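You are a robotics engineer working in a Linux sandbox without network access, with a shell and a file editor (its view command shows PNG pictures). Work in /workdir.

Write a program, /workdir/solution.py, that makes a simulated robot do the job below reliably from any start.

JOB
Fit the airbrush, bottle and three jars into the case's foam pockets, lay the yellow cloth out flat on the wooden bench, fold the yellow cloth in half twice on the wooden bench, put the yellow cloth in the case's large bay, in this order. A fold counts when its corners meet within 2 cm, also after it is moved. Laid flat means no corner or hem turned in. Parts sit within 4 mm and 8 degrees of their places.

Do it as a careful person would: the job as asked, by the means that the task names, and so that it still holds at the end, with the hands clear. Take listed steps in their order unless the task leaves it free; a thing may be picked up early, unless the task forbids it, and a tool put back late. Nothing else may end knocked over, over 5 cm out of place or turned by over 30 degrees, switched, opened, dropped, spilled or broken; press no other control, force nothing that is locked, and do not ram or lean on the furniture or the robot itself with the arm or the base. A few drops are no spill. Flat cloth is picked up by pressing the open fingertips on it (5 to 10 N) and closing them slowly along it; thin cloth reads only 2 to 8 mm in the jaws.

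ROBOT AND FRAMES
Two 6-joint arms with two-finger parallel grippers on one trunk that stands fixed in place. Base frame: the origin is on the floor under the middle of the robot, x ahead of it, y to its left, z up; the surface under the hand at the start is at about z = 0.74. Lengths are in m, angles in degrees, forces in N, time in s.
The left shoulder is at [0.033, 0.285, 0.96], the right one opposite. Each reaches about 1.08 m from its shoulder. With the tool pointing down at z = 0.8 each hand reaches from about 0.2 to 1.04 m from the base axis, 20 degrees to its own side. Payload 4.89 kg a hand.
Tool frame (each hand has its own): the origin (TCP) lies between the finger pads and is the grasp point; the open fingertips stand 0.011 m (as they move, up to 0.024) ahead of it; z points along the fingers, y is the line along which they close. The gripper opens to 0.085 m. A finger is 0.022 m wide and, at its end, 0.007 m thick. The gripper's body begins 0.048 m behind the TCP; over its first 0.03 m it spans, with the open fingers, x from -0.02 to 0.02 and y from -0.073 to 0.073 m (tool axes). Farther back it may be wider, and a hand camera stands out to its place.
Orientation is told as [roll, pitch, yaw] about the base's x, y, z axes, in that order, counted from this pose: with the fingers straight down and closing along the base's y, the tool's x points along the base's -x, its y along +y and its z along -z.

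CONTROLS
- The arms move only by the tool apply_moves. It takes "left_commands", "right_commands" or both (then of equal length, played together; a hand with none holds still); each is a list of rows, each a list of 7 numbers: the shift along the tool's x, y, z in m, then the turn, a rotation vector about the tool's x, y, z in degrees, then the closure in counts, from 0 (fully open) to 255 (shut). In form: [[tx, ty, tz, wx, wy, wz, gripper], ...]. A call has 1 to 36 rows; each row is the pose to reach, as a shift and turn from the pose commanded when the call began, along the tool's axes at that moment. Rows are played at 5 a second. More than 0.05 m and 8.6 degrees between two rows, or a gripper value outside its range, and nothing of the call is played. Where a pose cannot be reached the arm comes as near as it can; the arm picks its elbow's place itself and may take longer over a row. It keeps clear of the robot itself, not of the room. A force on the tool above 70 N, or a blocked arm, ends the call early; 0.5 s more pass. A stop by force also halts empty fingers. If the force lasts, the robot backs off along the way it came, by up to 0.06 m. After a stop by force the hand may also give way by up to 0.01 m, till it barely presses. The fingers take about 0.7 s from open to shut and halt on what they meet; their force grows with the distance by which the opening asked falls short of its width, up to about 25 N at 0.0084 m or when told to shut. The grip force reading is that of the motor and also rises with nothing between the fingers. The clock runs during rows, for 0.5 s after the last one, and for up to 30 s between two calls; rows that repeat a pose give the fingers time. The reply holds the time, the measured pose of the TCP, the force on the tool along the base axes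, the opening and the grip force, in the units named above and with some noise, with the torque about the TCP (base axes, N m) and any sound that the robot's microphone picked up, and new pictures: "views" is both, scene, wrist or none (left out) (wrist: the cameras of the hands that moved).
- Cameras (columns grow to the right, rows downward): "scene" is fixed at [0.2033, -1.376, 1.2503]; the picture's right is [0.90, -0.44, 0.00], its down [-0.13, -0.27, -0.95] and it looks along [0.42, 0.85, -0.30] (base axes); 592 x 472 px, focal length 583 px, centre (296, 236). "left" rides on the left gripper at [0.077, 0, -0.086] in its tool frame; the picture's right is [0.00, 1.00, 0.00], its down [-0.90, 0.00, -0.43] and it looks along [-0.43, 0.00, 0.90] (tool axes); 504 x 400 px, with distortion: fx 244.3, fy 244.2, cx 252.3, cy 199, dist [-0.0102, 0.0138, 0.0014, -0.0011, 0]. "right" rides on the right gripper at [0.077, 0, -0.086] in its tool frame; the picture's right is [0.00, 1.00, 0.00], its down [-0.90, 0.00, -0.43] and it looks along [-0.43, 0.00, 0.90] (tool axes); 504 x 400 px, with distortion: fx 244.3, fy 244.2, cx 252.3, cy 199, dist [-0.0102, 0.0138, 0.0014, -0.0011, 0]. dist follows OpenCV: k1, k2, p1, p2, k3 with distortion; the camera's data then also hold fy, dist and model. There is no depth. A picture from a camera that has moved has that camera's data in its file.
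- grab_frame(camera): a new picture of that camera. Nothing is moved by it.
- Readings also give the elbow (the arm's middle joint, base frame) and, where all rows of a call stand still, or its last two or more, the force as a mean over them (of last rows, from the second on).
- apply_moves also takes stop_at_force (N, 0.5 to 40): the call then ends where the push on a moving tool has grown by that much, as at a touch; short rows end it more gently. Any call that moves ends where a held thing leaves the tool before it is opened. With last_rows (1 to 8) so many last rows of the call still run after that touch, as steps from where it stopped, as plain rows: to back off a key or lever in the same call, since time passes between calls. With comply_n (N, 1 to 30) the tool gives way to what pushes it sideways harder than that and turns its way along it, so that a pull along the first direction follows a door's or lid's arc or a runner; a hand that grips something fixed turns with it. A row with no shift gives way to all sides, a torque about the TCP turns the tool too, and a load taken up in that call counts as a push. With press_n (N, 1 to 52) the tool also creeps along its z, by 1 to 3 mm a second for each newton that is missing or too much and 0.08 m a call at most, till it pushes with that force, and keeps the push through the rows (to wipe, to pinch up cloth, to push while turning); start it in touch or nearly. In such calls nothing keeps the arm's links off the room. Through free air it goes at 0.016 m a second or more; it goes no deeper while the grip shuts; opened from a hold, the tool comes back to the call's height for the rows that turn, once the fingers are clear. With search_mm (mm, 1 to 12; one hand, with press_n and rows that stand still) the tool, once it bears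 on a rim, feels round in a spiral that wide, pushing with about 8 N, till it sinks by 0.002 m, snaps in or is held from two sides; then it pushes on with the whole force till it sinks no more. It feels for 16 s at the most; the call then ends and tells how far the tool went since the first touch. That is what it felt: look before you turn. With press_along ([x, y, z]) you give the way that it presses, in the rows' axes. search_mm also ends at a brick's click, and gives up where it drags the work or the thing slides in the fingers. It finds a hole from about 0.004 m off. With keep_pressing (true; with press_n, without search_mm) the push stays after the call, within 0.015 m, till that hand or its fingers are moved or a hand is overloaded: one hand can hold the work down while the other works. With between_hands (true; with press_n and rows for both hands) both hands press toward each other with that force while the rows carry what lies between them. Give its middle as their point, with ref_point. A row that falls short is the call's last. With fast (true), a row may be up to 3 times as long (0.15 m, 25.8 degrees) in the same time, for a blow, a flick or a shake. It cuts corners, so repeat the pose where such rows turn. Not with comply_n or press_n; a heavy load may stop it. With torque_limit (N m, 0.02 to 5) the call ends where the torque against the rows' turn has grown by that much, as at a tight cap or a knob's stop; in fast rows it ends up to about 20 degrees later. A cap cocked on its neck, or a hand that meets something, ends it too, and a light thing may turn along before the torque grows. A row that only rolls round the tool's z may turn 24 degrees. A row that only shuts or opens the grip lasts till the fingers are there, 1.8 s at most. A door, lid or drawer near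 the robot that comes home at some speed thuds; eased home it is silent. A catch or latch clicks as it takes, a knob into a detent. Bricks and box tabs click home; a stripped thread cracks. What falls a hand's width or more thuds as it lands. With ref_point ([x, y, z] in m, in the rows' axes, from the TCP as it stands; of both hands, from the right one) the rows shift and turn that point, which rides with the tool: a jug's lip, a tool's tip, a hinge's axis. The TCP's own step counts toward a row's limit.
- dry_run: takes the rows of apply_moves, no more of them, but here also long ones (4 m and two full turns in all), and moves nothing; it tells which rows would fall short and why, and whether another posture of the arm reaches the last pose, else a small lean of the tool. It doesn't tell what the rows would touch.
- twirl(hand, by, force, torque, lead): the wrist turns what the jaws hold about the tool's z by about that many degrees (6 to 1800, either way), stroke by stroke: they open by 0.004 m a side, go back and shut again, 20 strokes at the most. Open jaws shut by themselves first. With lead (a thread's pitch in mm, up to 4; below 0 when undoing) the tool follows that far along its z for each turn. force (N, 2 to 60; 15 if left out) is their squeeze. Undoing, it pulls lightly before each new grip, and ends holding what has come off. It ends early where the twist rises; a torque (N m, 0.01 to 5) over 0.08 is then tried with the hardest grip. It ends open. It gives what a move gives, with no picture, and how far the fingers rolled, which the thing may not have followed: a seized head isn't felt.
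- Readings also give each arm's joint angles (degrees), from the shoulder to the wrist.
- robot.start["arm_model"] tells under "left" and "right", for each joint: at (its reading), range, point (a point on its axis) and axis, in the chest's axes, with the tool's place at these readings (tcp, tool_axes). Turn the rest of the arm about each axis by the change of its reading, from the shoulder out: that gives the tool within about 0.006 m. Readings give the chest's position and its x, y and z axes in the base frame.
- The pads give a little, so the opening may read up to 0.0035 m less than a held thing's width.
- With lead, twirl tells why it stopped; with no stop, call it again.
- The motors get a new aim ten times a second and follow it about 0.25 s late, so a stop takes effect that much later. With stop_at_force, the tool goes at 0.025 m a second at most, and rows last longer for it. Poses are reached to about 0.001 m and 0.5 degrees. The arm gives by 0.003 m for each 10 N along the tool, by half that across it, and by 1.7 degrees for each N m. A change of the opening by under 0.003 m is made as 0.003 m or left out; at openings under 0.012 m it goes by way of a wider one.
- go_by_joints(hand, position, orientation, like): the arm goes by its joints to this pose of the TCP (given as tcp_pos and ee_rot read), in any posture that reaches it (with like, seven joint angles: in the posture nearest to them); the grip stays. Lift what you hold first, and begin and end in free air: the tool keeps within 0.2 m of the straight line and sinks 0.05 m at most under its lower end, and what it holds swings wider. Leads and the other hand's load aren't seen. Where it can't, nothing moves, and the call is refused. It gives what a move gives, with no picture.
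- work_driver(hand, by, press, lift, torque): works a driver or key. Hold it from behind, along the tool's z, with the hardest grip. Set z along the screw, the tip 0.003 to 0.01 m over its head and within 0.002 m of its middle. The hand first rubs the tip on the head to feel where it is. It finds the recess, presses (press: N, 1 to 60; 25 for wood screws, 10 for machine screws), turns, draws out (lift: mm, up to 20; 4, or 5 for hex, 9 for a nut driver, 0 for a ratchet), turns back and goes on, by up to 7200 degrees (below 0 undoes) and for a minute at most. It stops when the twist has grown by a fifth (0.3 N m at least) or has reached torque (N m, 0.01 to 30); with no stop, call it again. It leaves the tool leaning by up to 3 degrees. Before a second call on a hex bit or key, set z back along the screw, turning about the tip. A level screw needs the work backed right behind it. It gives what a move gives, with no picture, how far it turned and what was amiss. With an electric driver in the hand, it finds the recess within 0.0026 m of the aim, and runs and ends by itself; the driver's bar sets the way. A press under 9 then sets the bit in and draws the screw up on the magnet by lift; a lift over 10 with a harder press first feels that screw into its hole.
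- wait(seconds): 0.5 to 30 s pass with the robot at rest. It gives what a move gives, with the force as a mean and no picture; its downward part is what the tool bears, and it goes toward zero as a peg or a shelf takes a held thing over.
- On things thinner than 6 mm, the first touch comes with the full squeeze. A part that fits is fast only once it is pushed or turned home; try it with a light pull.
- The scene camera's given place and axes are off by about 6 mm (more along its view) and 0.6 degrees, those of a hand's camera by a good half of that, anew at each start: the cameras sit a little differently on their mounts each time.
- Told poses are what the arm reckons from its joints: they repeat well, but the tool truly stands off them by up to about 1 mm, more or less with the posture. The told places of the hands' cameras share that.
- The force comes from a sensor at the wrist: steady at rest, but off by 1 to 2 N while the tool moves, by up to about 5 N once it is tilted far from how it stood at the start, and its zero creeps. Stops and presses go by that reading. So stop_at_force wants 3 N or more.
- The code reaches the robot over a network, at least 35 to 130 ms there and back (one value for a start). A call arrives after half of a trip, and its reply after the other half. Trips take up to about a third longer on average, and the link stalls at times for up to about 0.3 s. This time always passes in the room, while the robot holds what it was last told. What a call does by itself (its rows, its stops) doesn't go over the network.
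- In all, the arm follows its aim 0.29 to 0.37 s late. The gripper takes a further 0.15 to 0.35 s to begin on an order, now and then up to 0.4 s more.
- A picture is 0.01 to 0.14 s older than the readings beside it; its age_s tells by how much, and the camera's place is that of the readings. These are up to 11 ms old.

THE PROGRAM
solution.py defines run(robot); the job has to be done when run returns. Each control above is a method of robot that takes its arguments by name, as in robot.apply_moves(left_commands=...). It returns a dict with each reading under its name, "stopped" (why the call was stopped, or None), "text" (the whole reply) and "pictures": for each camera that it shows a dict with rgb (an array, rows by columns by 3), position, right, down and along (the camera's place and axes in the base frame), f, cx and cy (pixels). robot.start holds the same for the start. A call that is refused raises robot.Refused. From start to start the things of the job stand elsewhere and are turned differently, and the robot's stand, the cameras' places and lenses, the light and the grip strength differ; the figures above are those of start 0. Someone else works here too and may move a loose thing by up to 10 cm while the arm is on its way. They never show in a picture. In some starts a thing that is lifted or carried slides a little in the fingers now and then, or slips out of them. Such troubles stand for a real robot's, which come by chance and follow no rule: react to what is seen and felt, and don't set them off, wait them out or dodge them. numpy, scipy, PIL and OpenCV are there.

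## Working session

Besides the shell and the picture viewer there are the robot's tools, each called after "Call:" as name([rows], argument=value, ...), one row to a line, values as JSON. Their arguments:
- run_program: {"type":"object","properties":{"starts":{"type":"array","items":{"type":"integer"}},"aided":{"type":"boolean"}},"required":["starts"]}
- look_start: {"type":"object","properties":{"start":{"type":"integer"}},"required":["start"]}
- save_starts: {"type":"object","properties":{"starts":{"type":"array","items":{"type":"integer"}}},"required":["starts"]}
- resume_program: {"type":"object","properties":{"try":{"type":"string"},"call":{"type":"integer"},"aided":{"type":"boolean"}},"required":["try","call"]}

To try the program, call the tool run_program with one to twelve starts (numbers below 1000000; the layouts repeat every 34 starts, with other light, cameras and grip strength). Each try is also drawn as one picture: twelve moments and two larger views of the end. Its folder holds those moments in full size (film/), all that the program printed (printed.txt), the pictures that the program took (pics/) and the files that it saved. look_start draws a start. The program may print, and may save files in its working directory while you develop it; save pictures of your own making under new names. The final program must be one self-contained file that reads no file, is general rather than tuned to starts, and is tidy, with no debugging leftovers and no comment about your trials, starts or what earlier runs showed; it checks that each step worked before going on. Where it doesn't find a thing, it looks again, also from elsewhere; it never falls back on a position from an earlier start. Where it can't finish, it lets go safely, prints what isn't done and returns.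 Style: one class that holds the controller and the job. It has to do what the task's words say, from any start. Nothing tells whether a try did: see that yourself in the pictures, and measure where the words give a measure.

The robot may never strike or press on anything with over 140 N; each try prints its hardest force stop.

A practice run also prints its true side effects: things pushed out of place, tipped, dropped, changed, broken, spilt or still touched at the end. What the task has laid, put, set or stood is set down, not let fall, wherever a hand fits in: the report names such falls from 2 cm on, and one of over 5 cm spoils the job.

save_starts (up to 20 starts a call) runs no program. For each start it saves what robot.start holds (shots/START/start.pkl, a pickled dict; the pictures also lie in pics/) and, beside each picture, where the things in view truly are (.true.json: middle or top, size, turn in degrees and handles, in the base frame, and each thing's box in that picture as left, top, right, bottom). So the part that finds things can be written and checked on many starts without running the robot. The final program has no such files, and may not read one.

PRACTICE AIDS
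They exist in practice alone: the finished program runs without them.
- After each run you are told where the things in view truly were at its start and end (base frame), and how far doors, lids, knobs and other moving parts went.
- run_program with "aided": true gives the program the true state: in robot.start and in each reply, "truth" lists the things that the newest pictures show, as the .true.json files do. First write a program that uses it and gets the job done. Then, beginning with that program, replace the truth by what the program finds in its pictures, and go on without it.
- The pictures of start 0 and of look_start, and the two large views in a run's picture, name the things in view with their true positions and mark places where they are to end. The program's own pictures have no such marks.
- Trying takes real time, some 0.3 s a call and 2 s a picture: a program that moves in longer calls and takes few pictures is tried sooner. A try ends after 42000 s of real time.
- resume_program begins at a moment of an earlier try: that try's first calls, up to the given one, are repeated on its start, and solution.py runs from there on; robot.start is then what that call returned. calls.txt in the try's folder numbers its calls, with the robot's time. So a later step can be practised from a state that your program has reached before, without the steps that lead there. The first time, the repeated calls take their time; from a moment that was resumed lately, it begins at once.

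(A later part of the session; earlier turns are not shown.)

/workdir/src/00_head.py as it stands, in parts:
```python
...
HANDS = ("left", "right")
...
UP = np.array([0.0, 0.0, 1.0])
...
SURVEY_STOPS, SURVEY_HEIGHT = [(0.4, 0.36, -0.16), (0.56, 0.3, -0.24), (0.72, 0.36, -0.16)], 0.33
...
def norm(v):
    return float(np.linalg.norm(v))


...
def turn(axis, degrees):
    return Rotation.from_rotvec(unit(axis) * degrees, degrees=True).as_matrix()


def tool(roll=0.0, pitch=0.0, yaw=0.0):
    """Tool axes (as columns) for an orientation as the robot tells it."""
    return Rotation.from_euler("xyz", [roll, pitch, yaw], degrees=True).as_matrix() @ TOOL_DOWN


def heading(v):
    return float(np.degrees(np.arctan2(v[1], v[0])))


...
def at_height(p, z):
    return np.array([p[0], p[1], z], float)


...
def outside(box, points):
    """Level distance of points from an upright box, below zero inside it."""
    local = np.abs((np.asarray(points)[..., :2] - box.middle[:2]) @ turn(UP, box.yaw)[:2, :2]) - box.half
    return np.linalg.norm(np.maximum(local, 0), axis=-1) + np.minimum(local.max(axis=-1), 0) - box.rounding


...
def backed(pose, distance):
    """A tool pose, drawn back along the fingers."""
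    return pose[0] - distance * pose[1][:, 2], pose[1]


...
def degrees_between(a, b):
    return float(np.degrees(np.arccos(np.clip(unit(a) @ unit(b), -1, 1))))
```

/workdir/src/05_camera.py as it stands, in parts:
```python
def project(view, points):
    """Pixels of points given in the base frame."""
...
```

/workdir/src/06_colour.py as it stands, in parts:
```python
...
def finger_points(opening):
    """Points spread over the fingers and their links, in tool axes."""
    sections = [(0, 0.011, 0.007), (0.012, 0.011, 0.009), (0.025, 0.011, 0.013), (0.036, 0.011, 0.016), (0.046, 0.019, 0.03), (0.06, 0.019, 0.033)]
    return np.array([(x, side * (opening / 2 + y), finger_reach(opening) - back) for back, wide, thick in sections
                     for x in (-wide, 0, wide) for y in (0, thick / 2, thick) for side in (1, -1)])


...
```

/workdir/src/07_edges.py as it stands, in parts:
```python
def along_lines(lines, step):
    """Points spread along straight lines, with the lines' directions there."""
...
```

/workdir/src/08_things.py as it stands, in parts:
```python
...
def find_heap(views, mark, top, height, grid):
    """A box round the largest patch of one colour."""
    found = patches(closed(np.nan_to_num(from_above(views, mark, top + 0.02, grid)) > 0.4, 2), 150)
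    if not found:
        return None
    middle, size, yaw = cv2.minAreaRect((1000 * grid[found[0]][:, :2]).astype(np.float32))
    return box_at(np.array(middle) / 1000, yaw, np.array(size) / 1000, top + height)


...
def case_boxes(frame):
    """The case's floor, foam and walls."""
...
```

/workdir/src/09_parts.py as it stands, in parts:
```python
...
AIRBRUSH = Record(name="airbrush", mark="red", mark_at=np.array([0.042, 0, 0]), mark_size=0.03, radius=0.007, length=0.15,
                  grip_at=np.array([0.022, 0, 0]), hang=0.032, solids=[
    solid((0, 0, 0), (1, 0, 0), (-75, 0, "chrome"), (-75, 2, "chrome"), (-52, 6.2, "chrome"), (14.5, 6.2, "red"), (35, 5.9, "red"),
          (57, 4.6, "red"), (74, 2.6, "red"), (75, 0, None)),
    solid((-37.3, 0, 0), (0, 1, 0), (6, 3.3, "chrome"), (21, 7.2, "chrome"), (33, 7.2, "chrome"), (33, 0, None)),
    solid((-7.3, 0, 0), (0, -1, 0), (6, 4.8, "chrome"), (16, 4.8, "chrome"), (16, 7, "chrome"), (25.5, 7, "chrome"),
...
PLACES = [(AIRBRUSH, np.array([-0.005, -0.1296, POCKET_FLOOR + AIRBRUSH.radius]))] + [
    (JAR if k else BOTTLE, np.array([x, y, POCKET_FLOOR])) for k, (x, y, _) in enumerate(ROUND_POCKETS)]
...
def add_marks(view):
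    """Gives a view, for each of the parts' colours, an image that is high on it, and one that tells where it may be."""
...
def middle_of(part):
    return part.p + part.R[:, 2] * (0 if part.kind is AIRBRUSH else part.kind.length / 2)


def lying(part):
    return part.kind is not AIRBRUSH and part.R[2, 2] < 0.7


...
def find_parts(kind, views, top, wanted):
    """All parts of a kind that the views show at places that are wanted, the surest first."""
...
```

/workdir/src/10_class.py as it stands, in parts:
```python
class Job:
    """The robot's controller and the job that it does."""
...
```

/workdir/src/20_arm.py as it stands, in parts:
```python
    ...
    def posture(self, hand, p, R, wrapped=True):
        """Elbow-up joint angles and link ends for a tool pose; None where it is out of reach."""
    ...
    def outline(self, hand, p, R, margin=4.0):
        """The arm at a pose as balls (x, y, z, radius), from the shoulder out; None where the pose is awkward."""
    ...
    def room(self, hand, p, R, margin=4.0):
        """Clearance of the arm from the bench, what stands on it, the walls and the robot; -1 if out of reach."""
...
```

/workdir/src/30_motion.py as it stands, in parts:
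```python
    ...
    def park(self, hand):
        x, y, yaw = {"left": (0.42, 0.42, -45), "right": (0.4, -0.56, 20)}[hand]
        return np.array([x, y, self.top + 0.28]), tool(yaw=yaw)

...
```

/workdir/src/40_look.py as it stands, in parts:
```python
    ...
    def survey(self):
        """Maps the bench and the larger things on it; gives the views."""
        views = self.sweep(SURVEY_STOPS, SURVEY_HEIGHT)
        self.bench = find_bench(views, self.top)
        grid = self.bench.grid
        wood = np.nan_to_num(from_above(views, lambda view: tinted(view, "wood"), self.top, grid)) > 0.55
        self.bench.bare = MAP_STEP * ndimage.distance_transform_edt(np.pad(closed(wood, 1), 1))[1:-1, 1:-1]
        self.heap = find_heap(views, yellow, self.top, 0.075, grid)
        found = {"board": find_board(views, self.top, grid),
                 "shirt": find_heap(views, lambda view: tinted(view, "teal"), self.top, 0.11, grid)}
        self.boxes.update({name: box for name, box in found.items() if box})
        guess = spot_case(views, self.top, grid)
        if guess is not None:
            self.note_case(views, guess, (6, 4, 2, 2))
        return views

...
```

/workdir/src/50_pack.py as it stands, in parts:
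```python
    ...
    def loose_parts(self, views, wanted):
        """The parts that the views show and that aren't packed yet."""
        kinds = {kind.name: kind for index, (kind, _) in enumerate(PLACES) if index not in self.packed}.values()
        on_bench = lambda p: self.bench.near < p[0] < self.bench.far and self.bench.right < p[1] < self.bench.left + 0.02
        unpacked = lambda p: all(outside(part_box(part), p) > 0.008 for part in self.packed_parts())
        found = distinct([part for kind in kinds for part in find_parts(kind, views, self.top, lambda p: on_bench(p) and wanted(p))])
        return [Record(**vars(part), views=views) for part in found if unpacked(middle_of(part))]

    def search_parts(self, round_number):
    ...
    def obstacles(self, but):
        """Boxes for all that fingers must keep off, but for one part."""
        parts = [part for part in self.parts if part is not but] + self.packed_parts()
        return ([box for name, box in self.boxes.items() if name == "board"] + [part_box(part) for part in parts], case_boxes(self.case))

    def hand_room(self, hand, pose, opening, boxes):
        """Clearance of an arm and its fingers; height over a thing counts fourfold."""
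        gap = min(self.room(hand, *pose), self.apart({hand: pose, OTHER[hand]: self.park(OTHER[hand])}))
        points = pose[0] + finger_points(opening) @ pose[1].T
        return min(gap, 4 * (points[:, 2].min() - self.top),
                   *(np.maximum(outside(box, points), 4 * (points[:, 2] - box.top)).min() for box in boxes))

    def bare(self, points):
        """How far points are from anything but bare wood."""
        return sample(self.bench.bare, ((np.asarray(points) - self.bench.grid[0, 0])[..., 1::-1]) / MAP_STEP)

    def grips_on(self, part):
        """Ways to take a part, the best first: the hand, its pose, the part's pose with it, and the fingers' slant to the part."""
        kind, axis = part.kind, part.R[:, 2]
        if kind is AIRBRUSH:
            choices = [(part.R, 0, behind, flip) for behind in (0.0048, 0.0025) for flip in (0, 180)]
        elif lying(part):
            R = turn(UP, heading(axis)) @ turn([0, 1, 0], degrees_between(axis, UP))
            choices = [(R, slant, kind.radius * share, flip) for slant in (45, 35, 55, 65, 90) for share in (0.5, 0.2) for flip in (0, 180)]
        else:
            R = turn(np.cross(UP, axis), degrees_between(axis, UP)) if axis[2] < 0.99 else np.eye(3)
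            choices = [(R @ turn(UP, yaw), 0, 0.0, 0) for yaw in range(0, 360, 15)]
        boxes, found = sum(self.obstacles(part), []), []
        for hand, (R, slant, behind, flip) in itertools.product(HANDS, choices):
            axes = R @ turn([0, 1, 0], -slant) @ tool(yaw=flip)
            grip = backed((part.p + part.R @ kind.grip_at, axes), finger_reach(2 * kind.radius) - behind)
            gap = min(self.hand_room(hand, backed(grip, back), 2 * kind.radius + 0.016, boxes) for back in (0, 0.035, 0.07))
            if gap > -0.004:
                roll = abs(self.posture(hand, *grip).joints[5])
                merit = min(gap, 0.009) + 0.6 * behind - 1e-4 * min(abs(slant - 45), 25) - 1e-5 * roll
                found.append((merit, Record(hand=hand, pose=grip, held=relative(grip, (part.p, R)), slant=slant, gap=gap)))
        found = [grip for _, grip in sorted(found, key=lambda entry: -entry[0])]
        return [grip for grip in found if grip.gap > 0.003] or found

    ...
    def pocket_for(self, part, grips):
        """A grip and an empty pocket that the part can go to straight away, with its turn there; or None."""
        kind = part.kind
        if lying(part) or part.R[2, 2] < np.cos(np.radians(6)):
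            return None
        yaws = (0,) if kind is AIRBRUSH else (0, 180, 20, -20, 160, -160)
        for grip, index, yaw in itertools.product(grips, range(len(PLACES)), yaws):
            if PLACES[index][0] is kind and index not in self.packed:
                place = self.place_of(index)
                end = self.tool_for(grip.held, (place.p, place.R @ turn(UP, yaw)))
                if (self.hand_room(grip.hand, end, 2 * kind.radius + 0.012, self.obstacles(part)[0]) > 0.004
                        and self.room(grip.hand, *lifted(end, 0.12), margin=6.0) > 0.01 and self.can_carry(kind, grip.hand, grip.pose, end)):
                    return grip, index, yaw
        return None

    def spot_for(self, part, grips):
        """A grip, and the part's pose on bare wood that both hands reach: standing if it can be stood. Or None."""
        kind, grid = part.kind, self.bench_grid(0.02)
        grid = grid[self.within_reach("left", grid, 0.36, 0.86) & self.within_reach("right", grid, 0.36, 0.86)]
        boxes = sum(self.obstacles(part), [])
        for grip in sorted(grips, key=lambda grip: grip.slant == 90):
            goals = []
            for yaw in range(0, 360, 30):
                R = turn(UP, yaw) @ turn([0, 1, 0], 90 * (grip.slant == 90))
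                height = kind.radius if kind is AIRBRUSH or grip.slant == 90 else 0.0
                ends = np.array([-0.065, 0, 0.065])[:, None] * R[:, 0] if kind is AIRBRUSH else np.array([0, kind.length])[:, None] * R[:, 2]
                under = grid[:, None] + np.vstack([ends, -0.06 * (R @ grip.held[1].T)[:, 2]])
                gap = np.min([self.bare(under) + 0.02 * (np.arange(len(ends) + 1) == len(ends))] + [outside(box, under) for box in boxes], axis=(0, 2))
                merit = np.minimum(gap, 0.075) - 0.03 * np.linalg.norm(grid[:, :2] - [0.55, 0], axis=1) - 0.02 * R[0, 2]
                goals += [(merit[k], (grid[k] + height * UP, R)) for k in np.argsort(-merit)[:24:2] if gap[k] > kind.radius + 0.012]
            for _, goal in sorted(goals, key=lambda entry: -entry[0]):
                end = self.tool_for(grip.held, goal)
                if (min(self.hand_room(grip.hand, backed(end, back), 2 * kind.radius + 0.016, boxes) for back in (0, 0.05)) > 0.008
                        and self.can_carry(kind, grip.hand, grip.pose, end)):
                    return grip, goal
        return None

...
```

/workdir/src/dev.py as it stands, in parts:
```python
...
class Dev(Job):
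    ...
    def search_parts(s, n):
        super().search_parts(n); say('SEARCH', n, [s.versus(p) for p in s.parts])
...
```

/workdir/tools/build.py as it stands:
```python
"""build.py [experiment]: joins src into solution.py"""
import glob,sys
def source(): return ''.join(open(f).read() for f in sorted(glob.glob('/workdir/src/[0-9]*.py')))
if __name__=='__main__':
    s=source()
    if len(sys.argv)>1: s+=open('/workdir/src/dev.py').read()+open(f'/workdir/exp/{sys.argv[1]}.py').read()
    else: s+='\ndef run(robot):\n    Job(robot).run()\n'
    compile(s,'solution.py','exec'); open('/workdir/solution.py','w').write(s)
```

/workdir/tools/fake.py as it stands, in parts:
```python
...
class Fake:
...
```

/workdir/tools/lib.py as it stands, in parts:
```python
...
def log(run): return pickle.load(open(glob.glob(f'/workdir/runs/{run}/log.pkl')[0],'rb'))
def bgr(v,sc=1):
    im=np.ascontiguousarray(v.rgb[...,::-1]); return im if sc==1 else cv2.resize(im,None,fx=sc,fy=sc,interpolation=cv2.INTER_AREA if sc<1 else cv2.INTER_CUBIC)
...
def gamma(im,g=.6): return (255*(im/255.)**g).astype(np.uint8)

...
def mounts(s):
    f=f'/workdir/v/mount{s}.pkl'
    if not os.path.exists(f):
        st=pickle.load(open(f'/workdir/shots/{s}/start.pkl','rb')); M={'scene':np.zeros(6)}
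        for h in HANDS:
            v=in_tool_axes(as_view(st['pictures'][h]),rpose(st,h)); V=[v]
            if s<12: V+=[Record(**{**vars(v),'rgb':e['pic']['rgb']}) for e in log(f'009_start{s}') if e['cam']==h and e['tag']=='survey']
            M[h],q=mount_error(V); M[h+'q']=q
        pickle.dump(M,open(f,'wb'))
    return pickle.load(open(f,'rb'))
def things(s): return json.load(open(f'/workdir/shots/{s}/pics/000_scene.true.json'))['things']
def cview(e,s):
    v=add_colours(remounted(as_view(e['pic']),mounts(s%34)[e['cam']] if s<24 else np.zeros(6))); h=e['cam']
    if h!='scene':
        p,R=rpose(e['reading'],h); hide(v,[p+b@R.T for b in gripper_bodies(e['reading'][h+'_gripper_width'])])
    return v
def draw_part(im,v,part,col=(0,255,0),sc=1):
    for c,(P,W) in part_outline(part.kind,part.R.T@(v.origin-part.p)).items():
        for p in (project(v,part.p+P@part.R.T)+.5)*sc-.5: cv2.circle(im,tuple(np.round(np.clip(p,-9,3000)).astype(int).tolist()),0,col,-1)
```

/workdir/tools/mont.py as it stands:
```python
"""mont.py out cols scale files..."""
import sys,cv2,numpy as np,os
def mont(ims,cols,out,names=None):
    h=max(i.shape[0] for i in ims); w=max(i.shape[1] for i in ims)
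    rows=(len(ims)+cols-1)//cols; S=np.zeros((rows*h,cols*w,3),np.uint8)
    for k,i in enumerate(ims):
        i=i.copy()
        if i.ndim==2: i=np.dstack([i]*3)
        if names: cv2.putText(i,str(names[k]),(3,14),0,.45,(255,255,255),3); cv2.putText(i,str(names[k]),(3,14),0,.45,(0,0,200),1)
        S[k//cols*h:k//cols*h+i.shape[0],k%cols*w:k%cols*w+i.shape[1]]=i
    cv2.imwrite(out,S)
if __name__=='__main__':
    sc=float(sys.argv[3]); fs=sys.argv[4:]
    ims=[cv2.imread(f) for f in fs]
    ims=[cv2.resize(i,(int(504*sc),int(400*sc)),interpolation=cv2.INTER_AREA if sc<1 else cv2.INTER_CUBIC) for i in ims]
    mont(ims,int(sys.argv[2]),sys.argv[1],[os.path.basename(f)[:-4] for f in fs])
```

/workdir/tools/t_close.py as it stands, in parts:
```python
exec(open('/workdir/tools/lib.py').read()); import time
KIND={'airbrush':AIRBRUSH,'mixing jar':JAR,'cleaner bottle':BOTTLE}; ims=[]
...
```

```bash
cd /workdir && cat > tools/t_plan.py <<'E'
exec(open('/workdir/tools/lib.py').read()); import time
from fake import Fake
for s in map(int,sys.argv[1:]):
    L=log(f'009_start{s}'); V=[cview(e,s) for e in L if e['tag']=='survey']
    j=Job(Fake(s)); j.sweep=lambda *a:V; t=time.time(); j.search_parts(0); out=f'{s} t{time.time()-t:.0f} '
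    print(s,[round(j.room(h,np.array([x,y,1.07]),tool()),3) for x,*Y in SURVEY_STOPS for h,y in zip(HANDS,Y)],[round(j.room(h,*j.park(h)),3) for h in HANDS]) if s==0 else None
    for p in j.parts:
        t=time.time(); g=j.grips_on(p); k=j.pocket_for(p,g); sp=j.spot_for(p,g); m=middle_of(p)
        out+=f"\n   {p.kind.name} {p.score:.2f} ({m[0]:.2f},{m[1]:.2f}) {'lying %.0f'%heading(p.R[:,2]) if lying(p) else ''} n={len(g)} "+(f"pocket {k[0].hand[0]} {k[1:]} gap {k[0].gap:.3f} " if k else '')+(f"spot {sp[0].hand[0]} sl {sp[0].slant} gap {sp[0].gap:.3f} {sp[1][0][:2].round(2)} bare {j.bare([sp[1][0]])[0]:.3f}" if sp else 'NO SPOT')+f' t{time.time()-t:.1f}'
    print(out.replace('0.','.'))
E
python3 tools/t_plan.py 0 1 2 5 7 8 2>&1 | tail -60
```

```text
0 [0.107, 0.213, 0.145, 0.271, 0.094, 0.326] [0.069, 0.183]
0 t11 
   airbrush .84 (.52,.39)  n=0 NO SPOT t.1
   jar .69 (.61,.44)  n=23 pocket l (2, 0) gap .032 spot l sl 0 gap .032 [ .5  -.01] bare .089 t.6
   bottle .62 (.71,.23) lying -90 n=30 spot l sl 45 gap .024 [ .5  -.01] bare .089 t.5
   jar .53 (.60,.31)  n=46 pocket r (2, 0) gap .059 spot r sl 0 gap .059 [ .5  -.01] bare .089 t.6
   jar .45 (.48,.24) lying -92 n=36 spot r sl 45 gap .015 [.5  .01] bare .080 t.4
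1 t7 
   airbrush .89 (.44,.42)  n=0 NO SPOT t.0
   bottle .76 (.53,.35)  n=22 spot l sl 0 gap .090 [.5  .11] bare .082 t.6
   jar .76 (.58,.50)  n=22 pocket l (2, 0) gap .033 spot l sl 0 gap .033 [.5  .11] bare .082 t.3
   jar .64 (.56,.58) lying 103 n=0 NO SPOT t.2
2 t9 
   airbrush .73 (.33,.29)  n=0 NO SPOT t.1
   jar .67 (.62,.40) lying -3 n=0 NO SPOT t.3
   jar .66 (.56,.48)  n=8 pocket l (2, 0) gap -.001 spot l sl 0 gap -.001 [ .64 -.09] bare .079 t.3
   jar .59 (.48,.52) lying 91 n=4 NO SPOT t15.2
   bottle .54 (.55,.23) lying -90 n=36 spot l sl 45 gap .020 [ .64 -.09] bare .079 t.5
5 t8 
   airbrush .86 (.62,.49)  n=2 pocket l (0, 0) gap .010 spot l sl 0 gap .010 [.54 .15] bare .092 t.2
   bottle .83 (.68,.40)  n=23 pocket l (1, 0) gap .063 spot l sl 0 gap .063 [.54 .09] bare .087 t.4
   jar .78 (.73,.52)  n=11 pocket l (2, 0) gap -.001 spot l sl 0 gap -.001 [.54 .09] bare .087 t.4
   jar .78 (.78,.49)  n=0 NO SPOT t.3
   jar .61 (.78,.37)  n=19 pocket l (2, 0) gap .023 spot l sl 0 gap .023 [.54 .09] bare .087 t.4
7 t11 
   airbrush .89 (.58,.44)  n=4 pocket l (0, 0) gap .014 spot l sl 0 gap .014 [ .5  -.01] bare .064 t.2
   jar .73 (.68,.52)  n=22 pocket l (2, 0) gap .026 spot l sl 0 gap .026 [.52 .05] bare .084 t.5
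   jar .71 (.66,.38)  n=22 pocket l (2, 0) gap .033 spot l sl 0 gap .033 [.52 .05] bare .084 t.4
   jar .66 (.52,.29) lying -91 n=36 spot l sl 45 gap .014 [.52 .05] bare .084 t.4
   bottle .64 (.83,.34) lying -6 n=0 NO SPOT t.2
8 t10 
   bottle .79 (.56,.38)  n=19 pocket l (1, 0) gap .037 spot l sl 0 gap .037 [.64 .01] bare .076 t.4
   airbrush .71 (.32,.32)  n=0 NO SPOT t.1
   jar .63 (.44,.45)  n=23 pocket l (2, 0) gap .049 spot l sl 0 gap .049 [.64 .01] bare .076 t.5
   jar .59 (.53,.53) lying 89 n=0 NO SPOT t.3
   jar .52 (.54,.24) lying -86 n=36 spot l sl 45 gap .013 [.64 .01] bare .076 t.4
```

```bash
cd /workdir && python3 - <<'E'
def sub(f,a,b,n=1):
    s=open(f).read(); assert s.count(a)>=1,(f,a); open(f,'w').write(s.replace(a,b,n))
sub('src/50_pack.py','''        return [Record(**vars(part), views=views) for part in found if unpacked(middle_of(part))]
''','''        return [Record(**{**vars(part), "p": self.grounded(part)}, views=views) for part in found if unpacked(middle_of(part))]

    def grounded(self, part):
        """A part's origin, at the height of what it rests on where it is about there."""
        flat = part.kind is AIRBRUSH or lying(part)
        middle, tilt = middle_of(part), degrees_between(part.R[:, 2], UP)
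        under = [box for name, box in self.boxes.items() if name == "board"] + case_boxes(self.case)[:2]
        ground = max([box.top for box in under if outside(box, middle) < 0], default=self.top)
        over = middle[2] - ground - (part.kind.radius if flat else part.kind.length / 2)
        level = min(tilt, abs(tilt - 90)) < (4 if part.kind is AIRBRUSH else 8)
        return part.p - over * UP if level and -0.0045 < over < (0.0045 if ground > self.top or not flat else 0.0) else part.p
''')
E
cat > /tmp/a.py <<'E'
exec(open('/workdir/tools/lib.py').read()); import time
from fake import Fake
for s in (0,1,2,5,7,8):
    L=log(f'009_start{s}'); V=[cview(e,s) for e in L if e['tag']=='survey']
    j=Job(Fake(s)); j.sweep=lambda *a:V; j.search_parts(0)
    pickle.dump({k:getattr(j,k) for k in('bench','boxes','heap','case')}|{'parts':[(p.kind.name,p.p,p.R,p.score) for p in j.parts]},open(f'v/job{s}.pkl','wb'))
    for p in j.parts:
        g=j.grips_on(p)
        if len(g)>4 and g[0].gap>.003 or (g and p.kind is AIRBRUSH): continue
        m=middle_of(p); print(s,p.kind.name,m.round(3),len(g),'wall %.3f'%j.bench.left, 'tilt %.0f'%degrees_between(p.R[:,2],UP))
        for yaw in (0,180):
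            h=heading(p.R[:,2] if lying(p) else p.R[:,0]); R=tool(yaw=h+yaw); q=m+.016*UP; b=j.outline('left',q,R)
            if b is None: print('   unreachable',j.posture('left',q,R).joints.round(0)); continue
            pts=q+finger_points(2*p.kind.radius+.016)@R.T
            print('   room %.3f'%j.room('left',q,R),'wall',(j.bench.left-b[:,1]-b[:,3])[8:].round(2)[::2],{n:round(float(np.maximum(outside(x,b[8:-3]),b[8:-3,2]-x.top).__sub__(b[8:-3,3]).min()),3) for n,x in j.boxes.items()},[round(float(np.maximum(outside(x,pts),4*(pts[:,2]-x.top)).min()),3) for x in j.obstacles(p)[0]])
E
python3 /tmp/a.py 2>&1 | sed 's/0\./\./g' | cut -c1-220
```

```text
0 airbrush [.521 .389 .747] 0 wall .631 tilt 2
   room .047 wall [.1  .09 .08 .21 .21 .2  .2  .2  .16 .22 .22] {'board': .047, 'shirt': .177, 'case': .43} [-.031, .035, .154, .051, .105]
   room .047 wall [.1  .09 .08 .21 .21 .2  .2  .2  .26 .21 .22] {'board': .047, 'shirt': .177, 'case': .372} [-.031, .035, .154, .051, .105]
1 airbrush [.444 .422 .746] 0 wall .691 tilt 1
   room .046 wall [.15 .13 .13 .25 .24 .22 .22 .22 .19 .25 .25] {'board': .046, 'shirt': .196, 'case': .345} [-.035, .05, .087, .126]
   room .046 wall [.15 .13 .13 .25 .24 .22 .22 .22 .29 .23 .24] {'board': .046, 'shirt': .196, 'case': .303} [-.035, .05, .087, .126]
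1 jar [.56  .583 .756] 0 wall .691 tilt 90
   room -.005 wall [ .05  .01 -.    .11  .09  .06  .06  .06  .13  .07  .08] {'board': .056, 'shirt': .071, 'case': .452} [.024, .096, .18, .057]
   room -.005 wall [ .05  .01 -.    .11  .09  .06  .06  .06  .03  .09  .09] {'board': .056, 'shirt': .071, 'case': .463} [.024, .096, .18, .057]
2 airbrush [.327 .291 .736] 0 wall .639 tilt 14
   room .037 wall [.16 .16 .17 .3  .3  .3  .3  .3  .33 .36 .36] {'board': .036, 'shirt': .274, 'case': .314} [-.006, .26, .251, .208, .172]
   room .037 wall [.16 .16 .17 .3  .3  .3  .3  .3  .31 .28 .29] {'board': .036, 'shirt': .211, 'case': .314} [-.006, .26, .251, .208, .172]
2 jar [.616 .396 .756] 0 wall .639 tilt 88
   room -.028 wall [.1  .08 .08 .21 .21 .2  .2  .2  .21 .26 .26] {'board': .056, 'shirt': -.033, 'case': .407} [.035, .209, .032, .115, .082]
   room -.028 wall [.1  .08 .08 .21 .21 .2  .2  .2  .22 .17 .19] {'board': .056, 'shirt': -.033, 'case': .407} [.035, .209, .032, .115, .082]
2 jar [.563 .482 .771] 8 wall .639 tilt 1
   room -.003 wall [.06 .03 .02 .14 .13 .11 .11 .11 .13 .17 .17] {'board': .071, 'shirt': -.013, 'case': .476} [.071, .197, .043, .053, .16]
   room -.003 wall [.06 .03 .02 .14 .13 .11 .11 .11 .13 .08 .1 ] {'board': .071, 'shirt': -.013, 'case': .476} [.071, .197, .043, .053, .16]
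2 jar [.482 .524 .756] 4 wall .639 tilt 89
   room -.001 wall [.05 .01 .   .12 .1  .07 .07 .07 .13 .09 .09] {'board': .056, 'shirt': .048, 'case': .496} [.028, .189, .112, .02, .239]
   room -.001 wall [.05 .01 .   .12 .1  .07 .07 .07 .03 .09 .09] {'board': .056, 'shirt': .048, 'case': .507} [.028, .189, .112, .02, .239]
5 jar [.73  .518 .771] 11 wall .739 tilt 1
   room -.005 wall [.12 .09 .08 .21 .19 .17 .17 .17 .19 .24 .23] {'board': .071, 'shirt': -.014, 'case': .387} [.071, .048, .051, .023, .078]
   room -.005 wall [.12 .09 .08 .21 .19 .17 .17 .17 .19 .15 .16] {'board': .071, 'shirt': -.014, 'case': .387} [.071, .048, .051, .023, .078]
5 jar [.78  .494 .771] 0 wall .739 tilt 1
   room -.028 wall [.13 .1  .1  .22 .21 .2  .2  .2  .22 .26 .26] {'board': .071, 'shirt': -.029, 'case': .364} [.071, .098, .07, .023, .063]
   room -.028 wall [.13 .1  .1  .22 .21 .2  .2  .2  .22 .17 .19] {'board': .071, 'shirt': -.029, 'case': .364} [.071, .098, .07, .023, .063]
7 bottle [.833 .343 .76 ] 0 wall .691 tilt 90
   room -.026 wall [.18 .17 .17 .31 .3  .3  .3  .3  .31 .36 .36] {'board': .059, 'shirt': -.026, 'case': .306} [.061, .206, .165, .144, .269]
   room -.026 wall [.18 .17 .17 .31 .3  .3  .3  .3  .32 .28 .29] {'board': .059, 'shirt': -.026, 'case': .306} [.061, .206, .165, .144, .269]
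8 airbrush [.325 .317 .742] 0 wall .635 tilt 9
   room .029 wall [.15 .14 .15 .28 .28 .27 .27 .27 .26 .32 .32] {'board': .042, 'shirt': .241, 'case': .268} [-.016, .172, .114, .221, .173]
   room .029 wall [.15 .14 .15 .28 .28 .27 .27 .27 .32 .26 .27] {'board': .042, 'shirt': .24, 'case': .229} [-.016, .172, .114, .221, .173]
8 jar [.53  .53  .756] 0 wall .635 tilt 89
   room -.018 wall [ .03 -.   -.01  .1   .09  .06  .06  .06  .13  .08  .08] {'board': .056, 'shirt': .013, 'case': .389} [.031, .115, .213, .051, .249]
   room -.018 wall [ .03 -.   -.01  .1   .09  .06  .06  .06  .03  .08  .08] {'board': .056, 'shirt': .013, 'case': .41} [.031, .115, .213, .051, .249]
```

```bash
cd /workdir && rm -f v/a.png; cat > /tmp/a.py <<'E'
exec(open('/workdir/tools/lib.py').read()); ims=[]
for s,n,at in ((2,'mixing jar',(.61,.40)),(5,'mixing jar',(.78,.49)),(7,'cleaner bottle',(.83,.34)),(10,'mixing jar',(.76,.38)),(3,'cleaner bottle',(.67,.32)),(3,'mixing jar',(.53,.23))):
    L=log(f'009_start{s}'); E=[e for e in L if e['tag']=='over '+n]; e=min(E,key=lambda e:norm(np.array(e['reading']['left_tcp_pos'][:2])-at))
    v=cview(e,s); im=gamma(bgr(v),.8)
    if os.path.exists(f'v/job{s}.pkl'):
        b=pickle.load(open(f'v/job{s}.pkl','rb'))['boxes']['shirt']; P=at_height(b.middle,.74)+np.c_[np.array([(1,1),(1,-1),(-1,-1),(-1,1)])*b.half,np.zeros(4)]@turn(UP,b.yaw).T
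        cv2.polylines(im,[project(v,along_lines(np.stack([P,np.roll(P,-1,0)],1),.02)[0]).astype(np.int32)],True,(0,0,255))
    ims.append(im)
mont(ims,3,'v/a.png')
E
python3 /tmp/a.py
```

```text
(no output)
```

View /workdir/v/a.png

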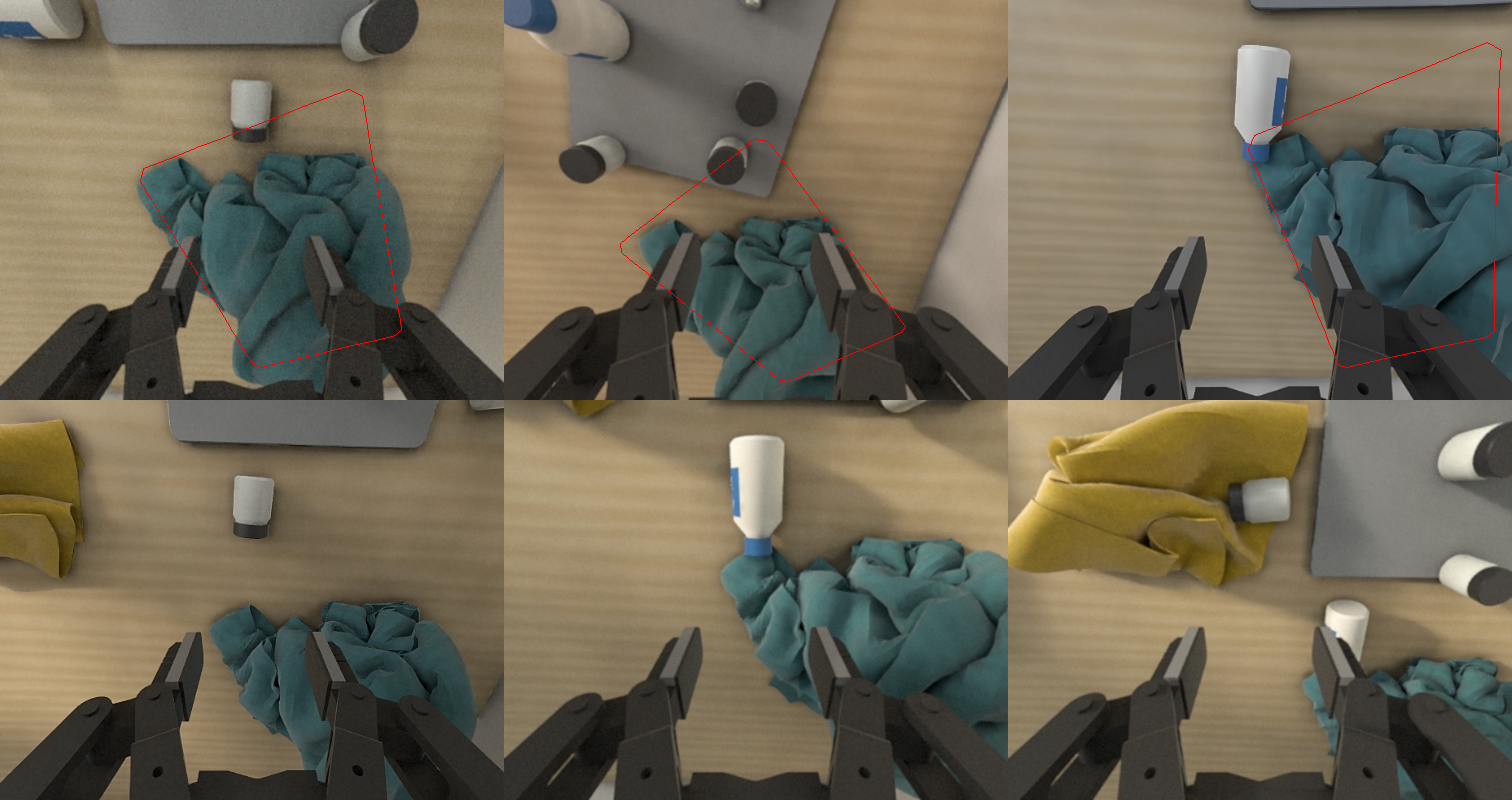

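```bash
cd /workdir && python3 - <<'E'
def sub(f,a,b,n=1):
    s=open(f).read(); assert s.count(a)>=1,(f,a); open(f,'w').write(s.replace(a,b,n))
sub('src/08_things.py','''np.array(size) / 1000, top + height)''','''np.array(size) / 1000, top + height, 0.0004 * min(size))''')
sub('src/40_look.py','''self.top, 0.11, grid)''','''self.top, 0.07, grid)''')
sub('src/50_pack.py','''level and -0.0045 < over <''','''level and over <''')
sub('src/50_pack.py','''            choices = [(part.R, 0, behind, flip) for behind in (0.0048, 0.0025) for flip in (0, 180)]
''','''            choices = [(part.R, 0, behind, flip, 0) for behind in (0.0048, 0.0025) for flip in (0, 180)]
''')
sub('src/50_pack.py','''            choices = [(R, slant, kind.radius * share, flip) for slant in (45, 35, 55, 65, 90) for share in (0.5, 0.2) for flip in (0, 180)]
''','''            choices = [(R @ turn(UP, roll), slant, kind.radius * share, flip, min(abs(slant - 45), 25) + 2 * abs(roll))
                       for slant, share, flip, roll in itertools.product((45, 35, 55, 65, 90, 110), (0.5, 0.2), (0, 180), (0, 18, -18))]
''')
sub('src/50_pack.py','''            choices = [(R @ turn(UP, yaw), 0, 0.0, 0) for yaw in range(0, 360, 15)]
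''','''            choices = [(R @ turn(UP, yaw), 0, 0.0, 0, 0) for yaw in range(0, 360, 15)]
            choices += [(R @ turn(UP, yaw), 25, 0.002, flip, 60) for yaw in range(0, 360, 30) for flip in (0, 180)]
''')
sub('src/50_pack.py','''for hand, (R, slant, behind, flip) in''','''for hand, (R, slant, behind, flip, cost) in''')
sub('src/50_pack.py','''- 1e-4 * min(abs(slant - 45), 25) - 1e-5 * roll''','''- 1e-4 * cost - 1e-5 * roll''')
sub('src/50_pack.py','''            if PLACES[index][0] is kind and index not in self.packed:''','''            if PLACES[index][0] is kind and index not in self.packed and not grip.slant:''')
sub('src/50_pack.py','''        for grip in sorted(grips, key=lambda grip: grip.slant == 90):
            goals = []
            for yaw in range(0, 360, 30):
                R = turn(UP, yaw) @ turn([0, 1, 0], 90 * (grip.slant == 90))
                height = kind.radius if kind is AIRBRUSH or grip.slant == 90 else 0.0
''','''        for grip in [grip for grip in grips if grip.slant < 90][:5] + [grip for grip in grips if grip.slant >= 90][:5]:
            goals = []
            for yaw in range(0, 360, 30):
                R = turn(UP, yaw) @ turn([0, 1, 0], 90 * (grip.slant >= 90))
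                height = kind.radius if kind is AIRBRUSH or grip.slant >= 90 else 0.0
''')
sub('src/50_pack.py','''            for _, goal in sorted(goals, key=lambda entry: -entry[0]):
''','''            for _, goal in sorted(goals, key=lambda entry: -entry[0])[:80]:
''')
sub('src/50_pack.py','''            gap = min(self.hand_room(hand, backed(grip, back), 2 * kind.radius + 0.016, boxes) for back in (0, 0.035, 0.07))
''','''            if self.room(hand, *grip) < -0.004:
                continue
            gap = min(self.hand_room(hand, backed(grip, back), 2 * kind.radius + 0.016, boxes) for back in (0, 0.035, 0.07))
''')
E
python3 tools/t_plan.py 0 1 2 5 > /tmp/o1 2>&1 & python3 tools/t_plan.py 7 8 9 10 > /tmp/o2 2>&1; wait; cat /tmp/o1 /tmp/o2 | cut -c1-150
```

```text
0 [0.107, 0.213, 0.145, 0.271, 0.094, 0.326] [0.069, 0.183]
0 t11 
   airbrush .84 (.52,.39)  n=8 pocket r (0, 0) gap .015 spot r sl 0 gap .015 [.48 .01] bare .084 t.2
   jar .69 (.61,.44)  n=39 pocket l (2, 0) gap .032 spot l sl 0 gap .032 [ .5  -.01] bare .089 t.5
   bottle .62 (.71,.23) lying -90 n=68 spot l sl 45 gap .026 [ .5  -.01] bare .089 t1.3
   jar .53 (.60,.31)  n=78 pocket r (2, 0) gap .031 spot r sl 0 gap .031 [ .5  -.01] bare .089 t1.0
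   jar .45 (.48,.24) lying -92 n=120 spot r sl 45 gap .015 [.5  .01] bare .080 t1.0
1 t8 
   airbrush .89 (.44,.42)  n=4 spot l sl 0 gap .009 [.46 .17] bare .112 t.2
   bottle .76 (.53,.35)  n=53 spot l sl 0 gap .091 [.5  .11] bare .082 t1.3
   jar .76 (.58,.50)  n=36 pocket l (2, 0) gap .033 spot l sl 0 gap .033 [.5  .11] bare .082 t.4
   jar .64 (.56,.58) lying 103 n=10 spot l sl 110 gap .024 [.5  .11] bare .082 t.3
2 t10 
   airbrush .73 (.33,.29)  n=0 NO SPOT t.0
   jar .67 (.62,.40) lying -3 n=13 spot l sl 110 gap .009 [.4  .01] bare .081 t.4
   jar .66 (.56,.48)  n=31 pocket l (2, 0) gap .016 spot l sl 0 gap .016 [ .64 -.09] bare .079 t.5
   jar .59 (.48,.52) lying 91 n=12 spot l sl 110 gap .011 [.4  .01] bare .081 t.3
   bottle .54 (.55,.23) lying -90 n=80 spot l sl 45 gap .026 [ .64 -.09] bare .079 t1.4
5 t7 
   airbrush .86 (.62,.49)  n=4 pocket l (0, 0) gap .008 spot l sl 0 gap .008 [.54 .15] bare .092 t.2
   bottle .83 (.68,.40)  n=46 pocket l (1, 0) gap .063 spot l sl 0 gap .063 [.54 .09] bare .087 t.6
   jar .78 (.73,.52)  n=27 pocket l (2, 0) gap .015 spot l sl 0 gap .015 [.54 .09] bare .087 t.5
   jar .78 (.78,.49)  n=28 pocket l (2, 0) gap .015 spot l sl 0 gap .015 [.54 .09] bare .087 t.6
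   jar .61 (.78,.37)  n=42 pocket l (2, 0) gap .037 spot l sl 0 gap .037 [.54 .09] bare .087 t.6
7 t11 
   airbrush .89 (.58,.44)  n=4 pocket l (0, 0) gap .009 spot l sl 0 gap .009 [ .5  -.01] bare .064 t.2
   jar .73 (.68,.52)  n=35 pocket l (2, 0) gap .026 spot l sl 0 gap .026 [.52 .05] bare .084 t.5
   jar .71 (.66,.38)  n=51 pocket l (2, 0) gap .031 spot l sl 0 gap .031 [.52 .05] bare .084 t.6
   jar .66 (.52,.29) lying -91 n=58 spot r sl 45 gap .009 [.52 .05] bare .084 t1.1
   bottle .64 (.83,.34) lying -6 n=8 spot l sl 110 gap .007 [.56 .07] bare .064 t.2
8 t10 
   bottle .79 (.56,.38)  n=50 pocket l (1, 0) gap .062 spot l sl 0 gap .062 [.64 .01] bare .076 t.5
   airbrush .71 (.32,.32)  n=0 NO SPOT t.0
   jar .63 (.44,.45)  n=37 pocket l (2, 0) gap .049 spot l sl 0 gap .049 [.64 .01] bare .076 t.4
   jar .59 (.53,.53) lying 89 n=8 spot l sl 110 gap .025 [.68 .03] bare .120 t.2
   jar .52 (.54,.24) lying -86 n=60 spot l sl 45 gap .015 [.64 .01] bare .076 t.8
9 t6 
   airbrush .89 (.38,.43)  n=4 pocket l (0, 0) gap .008 spot l sl 0 gap .008 [ .38 -.01] bare .077 t.2
   jar .76 (.50,.47)  n=42 pocket l (2, 0) gap .048 spot l sl 0 gap .048 [.46 .13] bare .077 t.6
   bottle .63 (.47,.26) lying -84 n=76 spot l sl 45 gap .026 [.46 .13] bare .077 t1.4
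   jar .61 (.52,.58) lying 91 n=16 spot l sl 110 gap .028 [.46 .13] bare .077 t.3
   jar .59 (.45,.39)  n=54 pocket l (2, 0) gap .047 spot l sl 0 gap .047 [.46 .13] bare .077 t.9
10 t8 
   airbrush .87 (.53,.42)  n=4 pocket l (0, 0) gap .010 spot l sl 0 gap .010 [.58 .05] bare .080 t.1
   bottle .81 (.65,.44)  n=43 pocket l (1, 0) gap .065 spot l sl 0 gap .065 [.52 .01] bare .084 t.6
   jar .72 (.68,.56) lying 93 n=10 spot l sl 110 gap .025 [.56 .05] bare .087 t.3
   jar .65 (.60,.34)  n=53 pocket l (2, 0) gap .031 spot l sl 0 gap .031 [.52 .01] bare .084 t.6
```

```bash
cd /workdir && rm -f v/a.png; cat > /tmp/a.py <<'E'
exec(open('/workdir/tools/lib.py').read()); import time; ims=[]
for s in (2,8,0):
    L=log(f'009_start{s}'); i=[k for k,e in enumerate(L) if e['tag']=='over airbrush'][0]; V=[cview(L[i],s),cview(L[i+1],s)]; o=[o for o in things(s) if o['name']=='airbrush'][0]
    t=time.time(); p=find_parts(AIRBRUSH,V,.74,lambda q:True)[0]
    print(s,p.score,((p.p-o['centre'])*1e3).round(1),p.R[2].round(2),o['tilt'],o['yaw'],heading(p.R[:,0]),o['foot_top_z'],time.time()-t)
    for v in V:
        im=gamma(bgr(v,2),.7); draw_part(im,v,p,sc=2); c=np.clip((project(v,middle_of(p))*2).astype(int),[250,170],[758,630]); ims.append(im[c[1]-170:c[1]+170,c[0]-250:c[0]+250])
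mont(ims[0::2]+ims[1::2],3,'v/a.png')
E
python3 /tmp/a.py
```

```text
2 0.7707294577828591 [ 0.8 -0.7 -4.6] [ 0.26 -0.01  0.97] 10 11.0 10.8160350070935 [0.734, 0.776] 1.4340264797210693
8 0.7311635610219595 [-0.5  1.2 -2.4] [ 0.16 -0.06  0.99] 11 -41.0 -41.589199136252404 [0.732, 0.775] 1.5437750816345215
0 0.908211666604747 [ 0.6  1.8 -0.9] [-0.01  0.01  1.  ] 2 -85.0 -84.9576461944338 [0.744, 0.767] 0.9305717945098877
```

View /workdir/v/a.png

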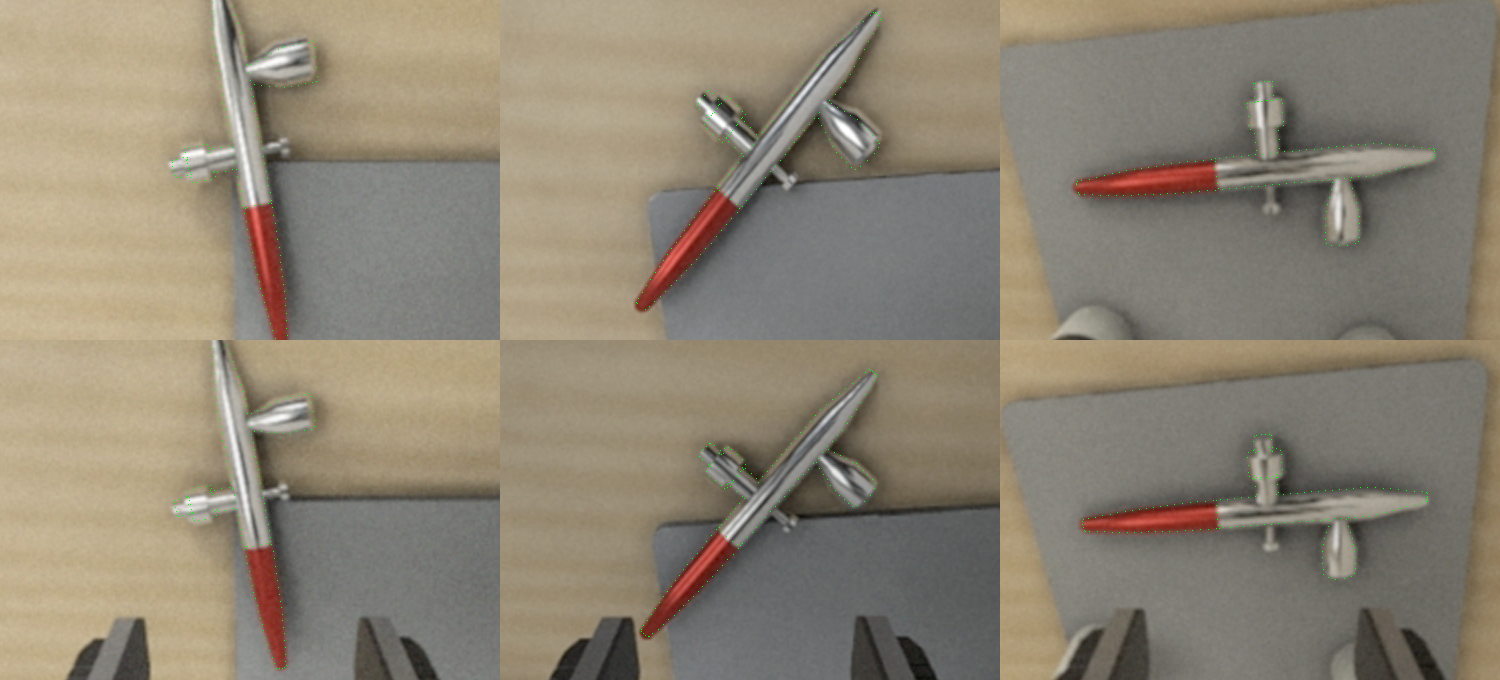

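```bash
cd /workdir && cat > /tmp/a.py <<'E'
exec(open('/workdir/tools/lib.py').read()); import time
D=[]
for s in (2,8,0,1,5,7):
    L=log(f'009_start{s}'); i=[k for k,e in enumerate(L) if e['tag']=='over airbrush'][0]; V=[add_marks(cview(L[i],s)),add_marks(cview(L[i+1],s))]; o=[o for o in things(s) if o['name']=='airbrush'][0]
    D.append((s,V,o))
for a,b in((1,0),(.5,1.5),(.3,2.5),(0,3),(.6,3)):
    out=''
    for s,V,o in D:
        for v in V:
            r,g,bl=(cv2.GaussianBlur(v.rgb.astype(np.float32),(0,0),.6)/v.wood[2]).transpose(2,0,1)
            v.marks['chrome']=(np.where(v.seen,a*g+b*.5*(v.blue-v.red),np.nan),v.marks['chrome'][1])
        p=find_parts(AIRBRUSH,V,.74,lambda q:True)[0]
        out+=f" {p.score:.2f} {((p.p-o['centre'])*1e3).round(1)} {np.degrees(np.arcsin(p.R[2,:2])).round(0)};"
    print(a,b,out.replace('  ',' ').replace('[ ','[').replace('0.','.'))
E
python3 /tmp/a.py
```

```text
1 0  .77 [.8 -.7 -4.6] [15. -.]; .73 [-.5 1.2 -2.4] [9. -3.]; .91 [.6 1.8 -.9] [-1. 1.]; .93 [.1 .5 -.5] [-1. -.]; .92 [1.3 .1 -2.5] [-1. 1.]; .87 [.  .6 -.5] [-. -.];
0.5 1.5  .78 [.2 -.7 -2.1] [1. -14.]; .76 [-.8 1.1 -.5] [1. 13.]; .78 [.7 1.5 -.4] [-2. -8.]; .88 [.1 .3 -.3] [-1. -.]; .87 [1.3 . -2.3] [-1. 1.]; .81 [.4 .6 -.4] [-1. -8.];
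0.3 2.5  .80 [.1 -.7 -.2] [11. 4.]; .77 [-.3 1.1 -1.5] [1. 13.]; .61 [.7 1.4 -.5] [-2. -8.]; .80 [.3 .4 -.5] [-1. -8.]; .75 [1.3 -.2 -2.3] [-1. -7.]; .65 [.5 .5 -.7] [-1. 1.];
0 3  .77 [.7 -.6 -1.9] [1. -5.]; .77 [-.  1.1 -1.3] [1. 12.]; .50 [.3 1.8 -.1] [-1. -9.]; .47 [1.4 .8 -1.5] [-. -18.]; .49 [1.2 .1 .2] [-4. -17.]; .58 [-.1 .6 .3] [-1. -18.];
0.6 3  .81 [1. -.5 -2.4] [12. 4.]; .80 [.  .9 -2.4] [11. 12.]; .79 [.8 1.8 -.7] [-1. .]; .89 [.1 .3 -.3] [-1. -.]; .88 [1.3 -.1 -2.3] [-1. 1.]; .82 [.4 .4 -.4] [-1. 1.];
```

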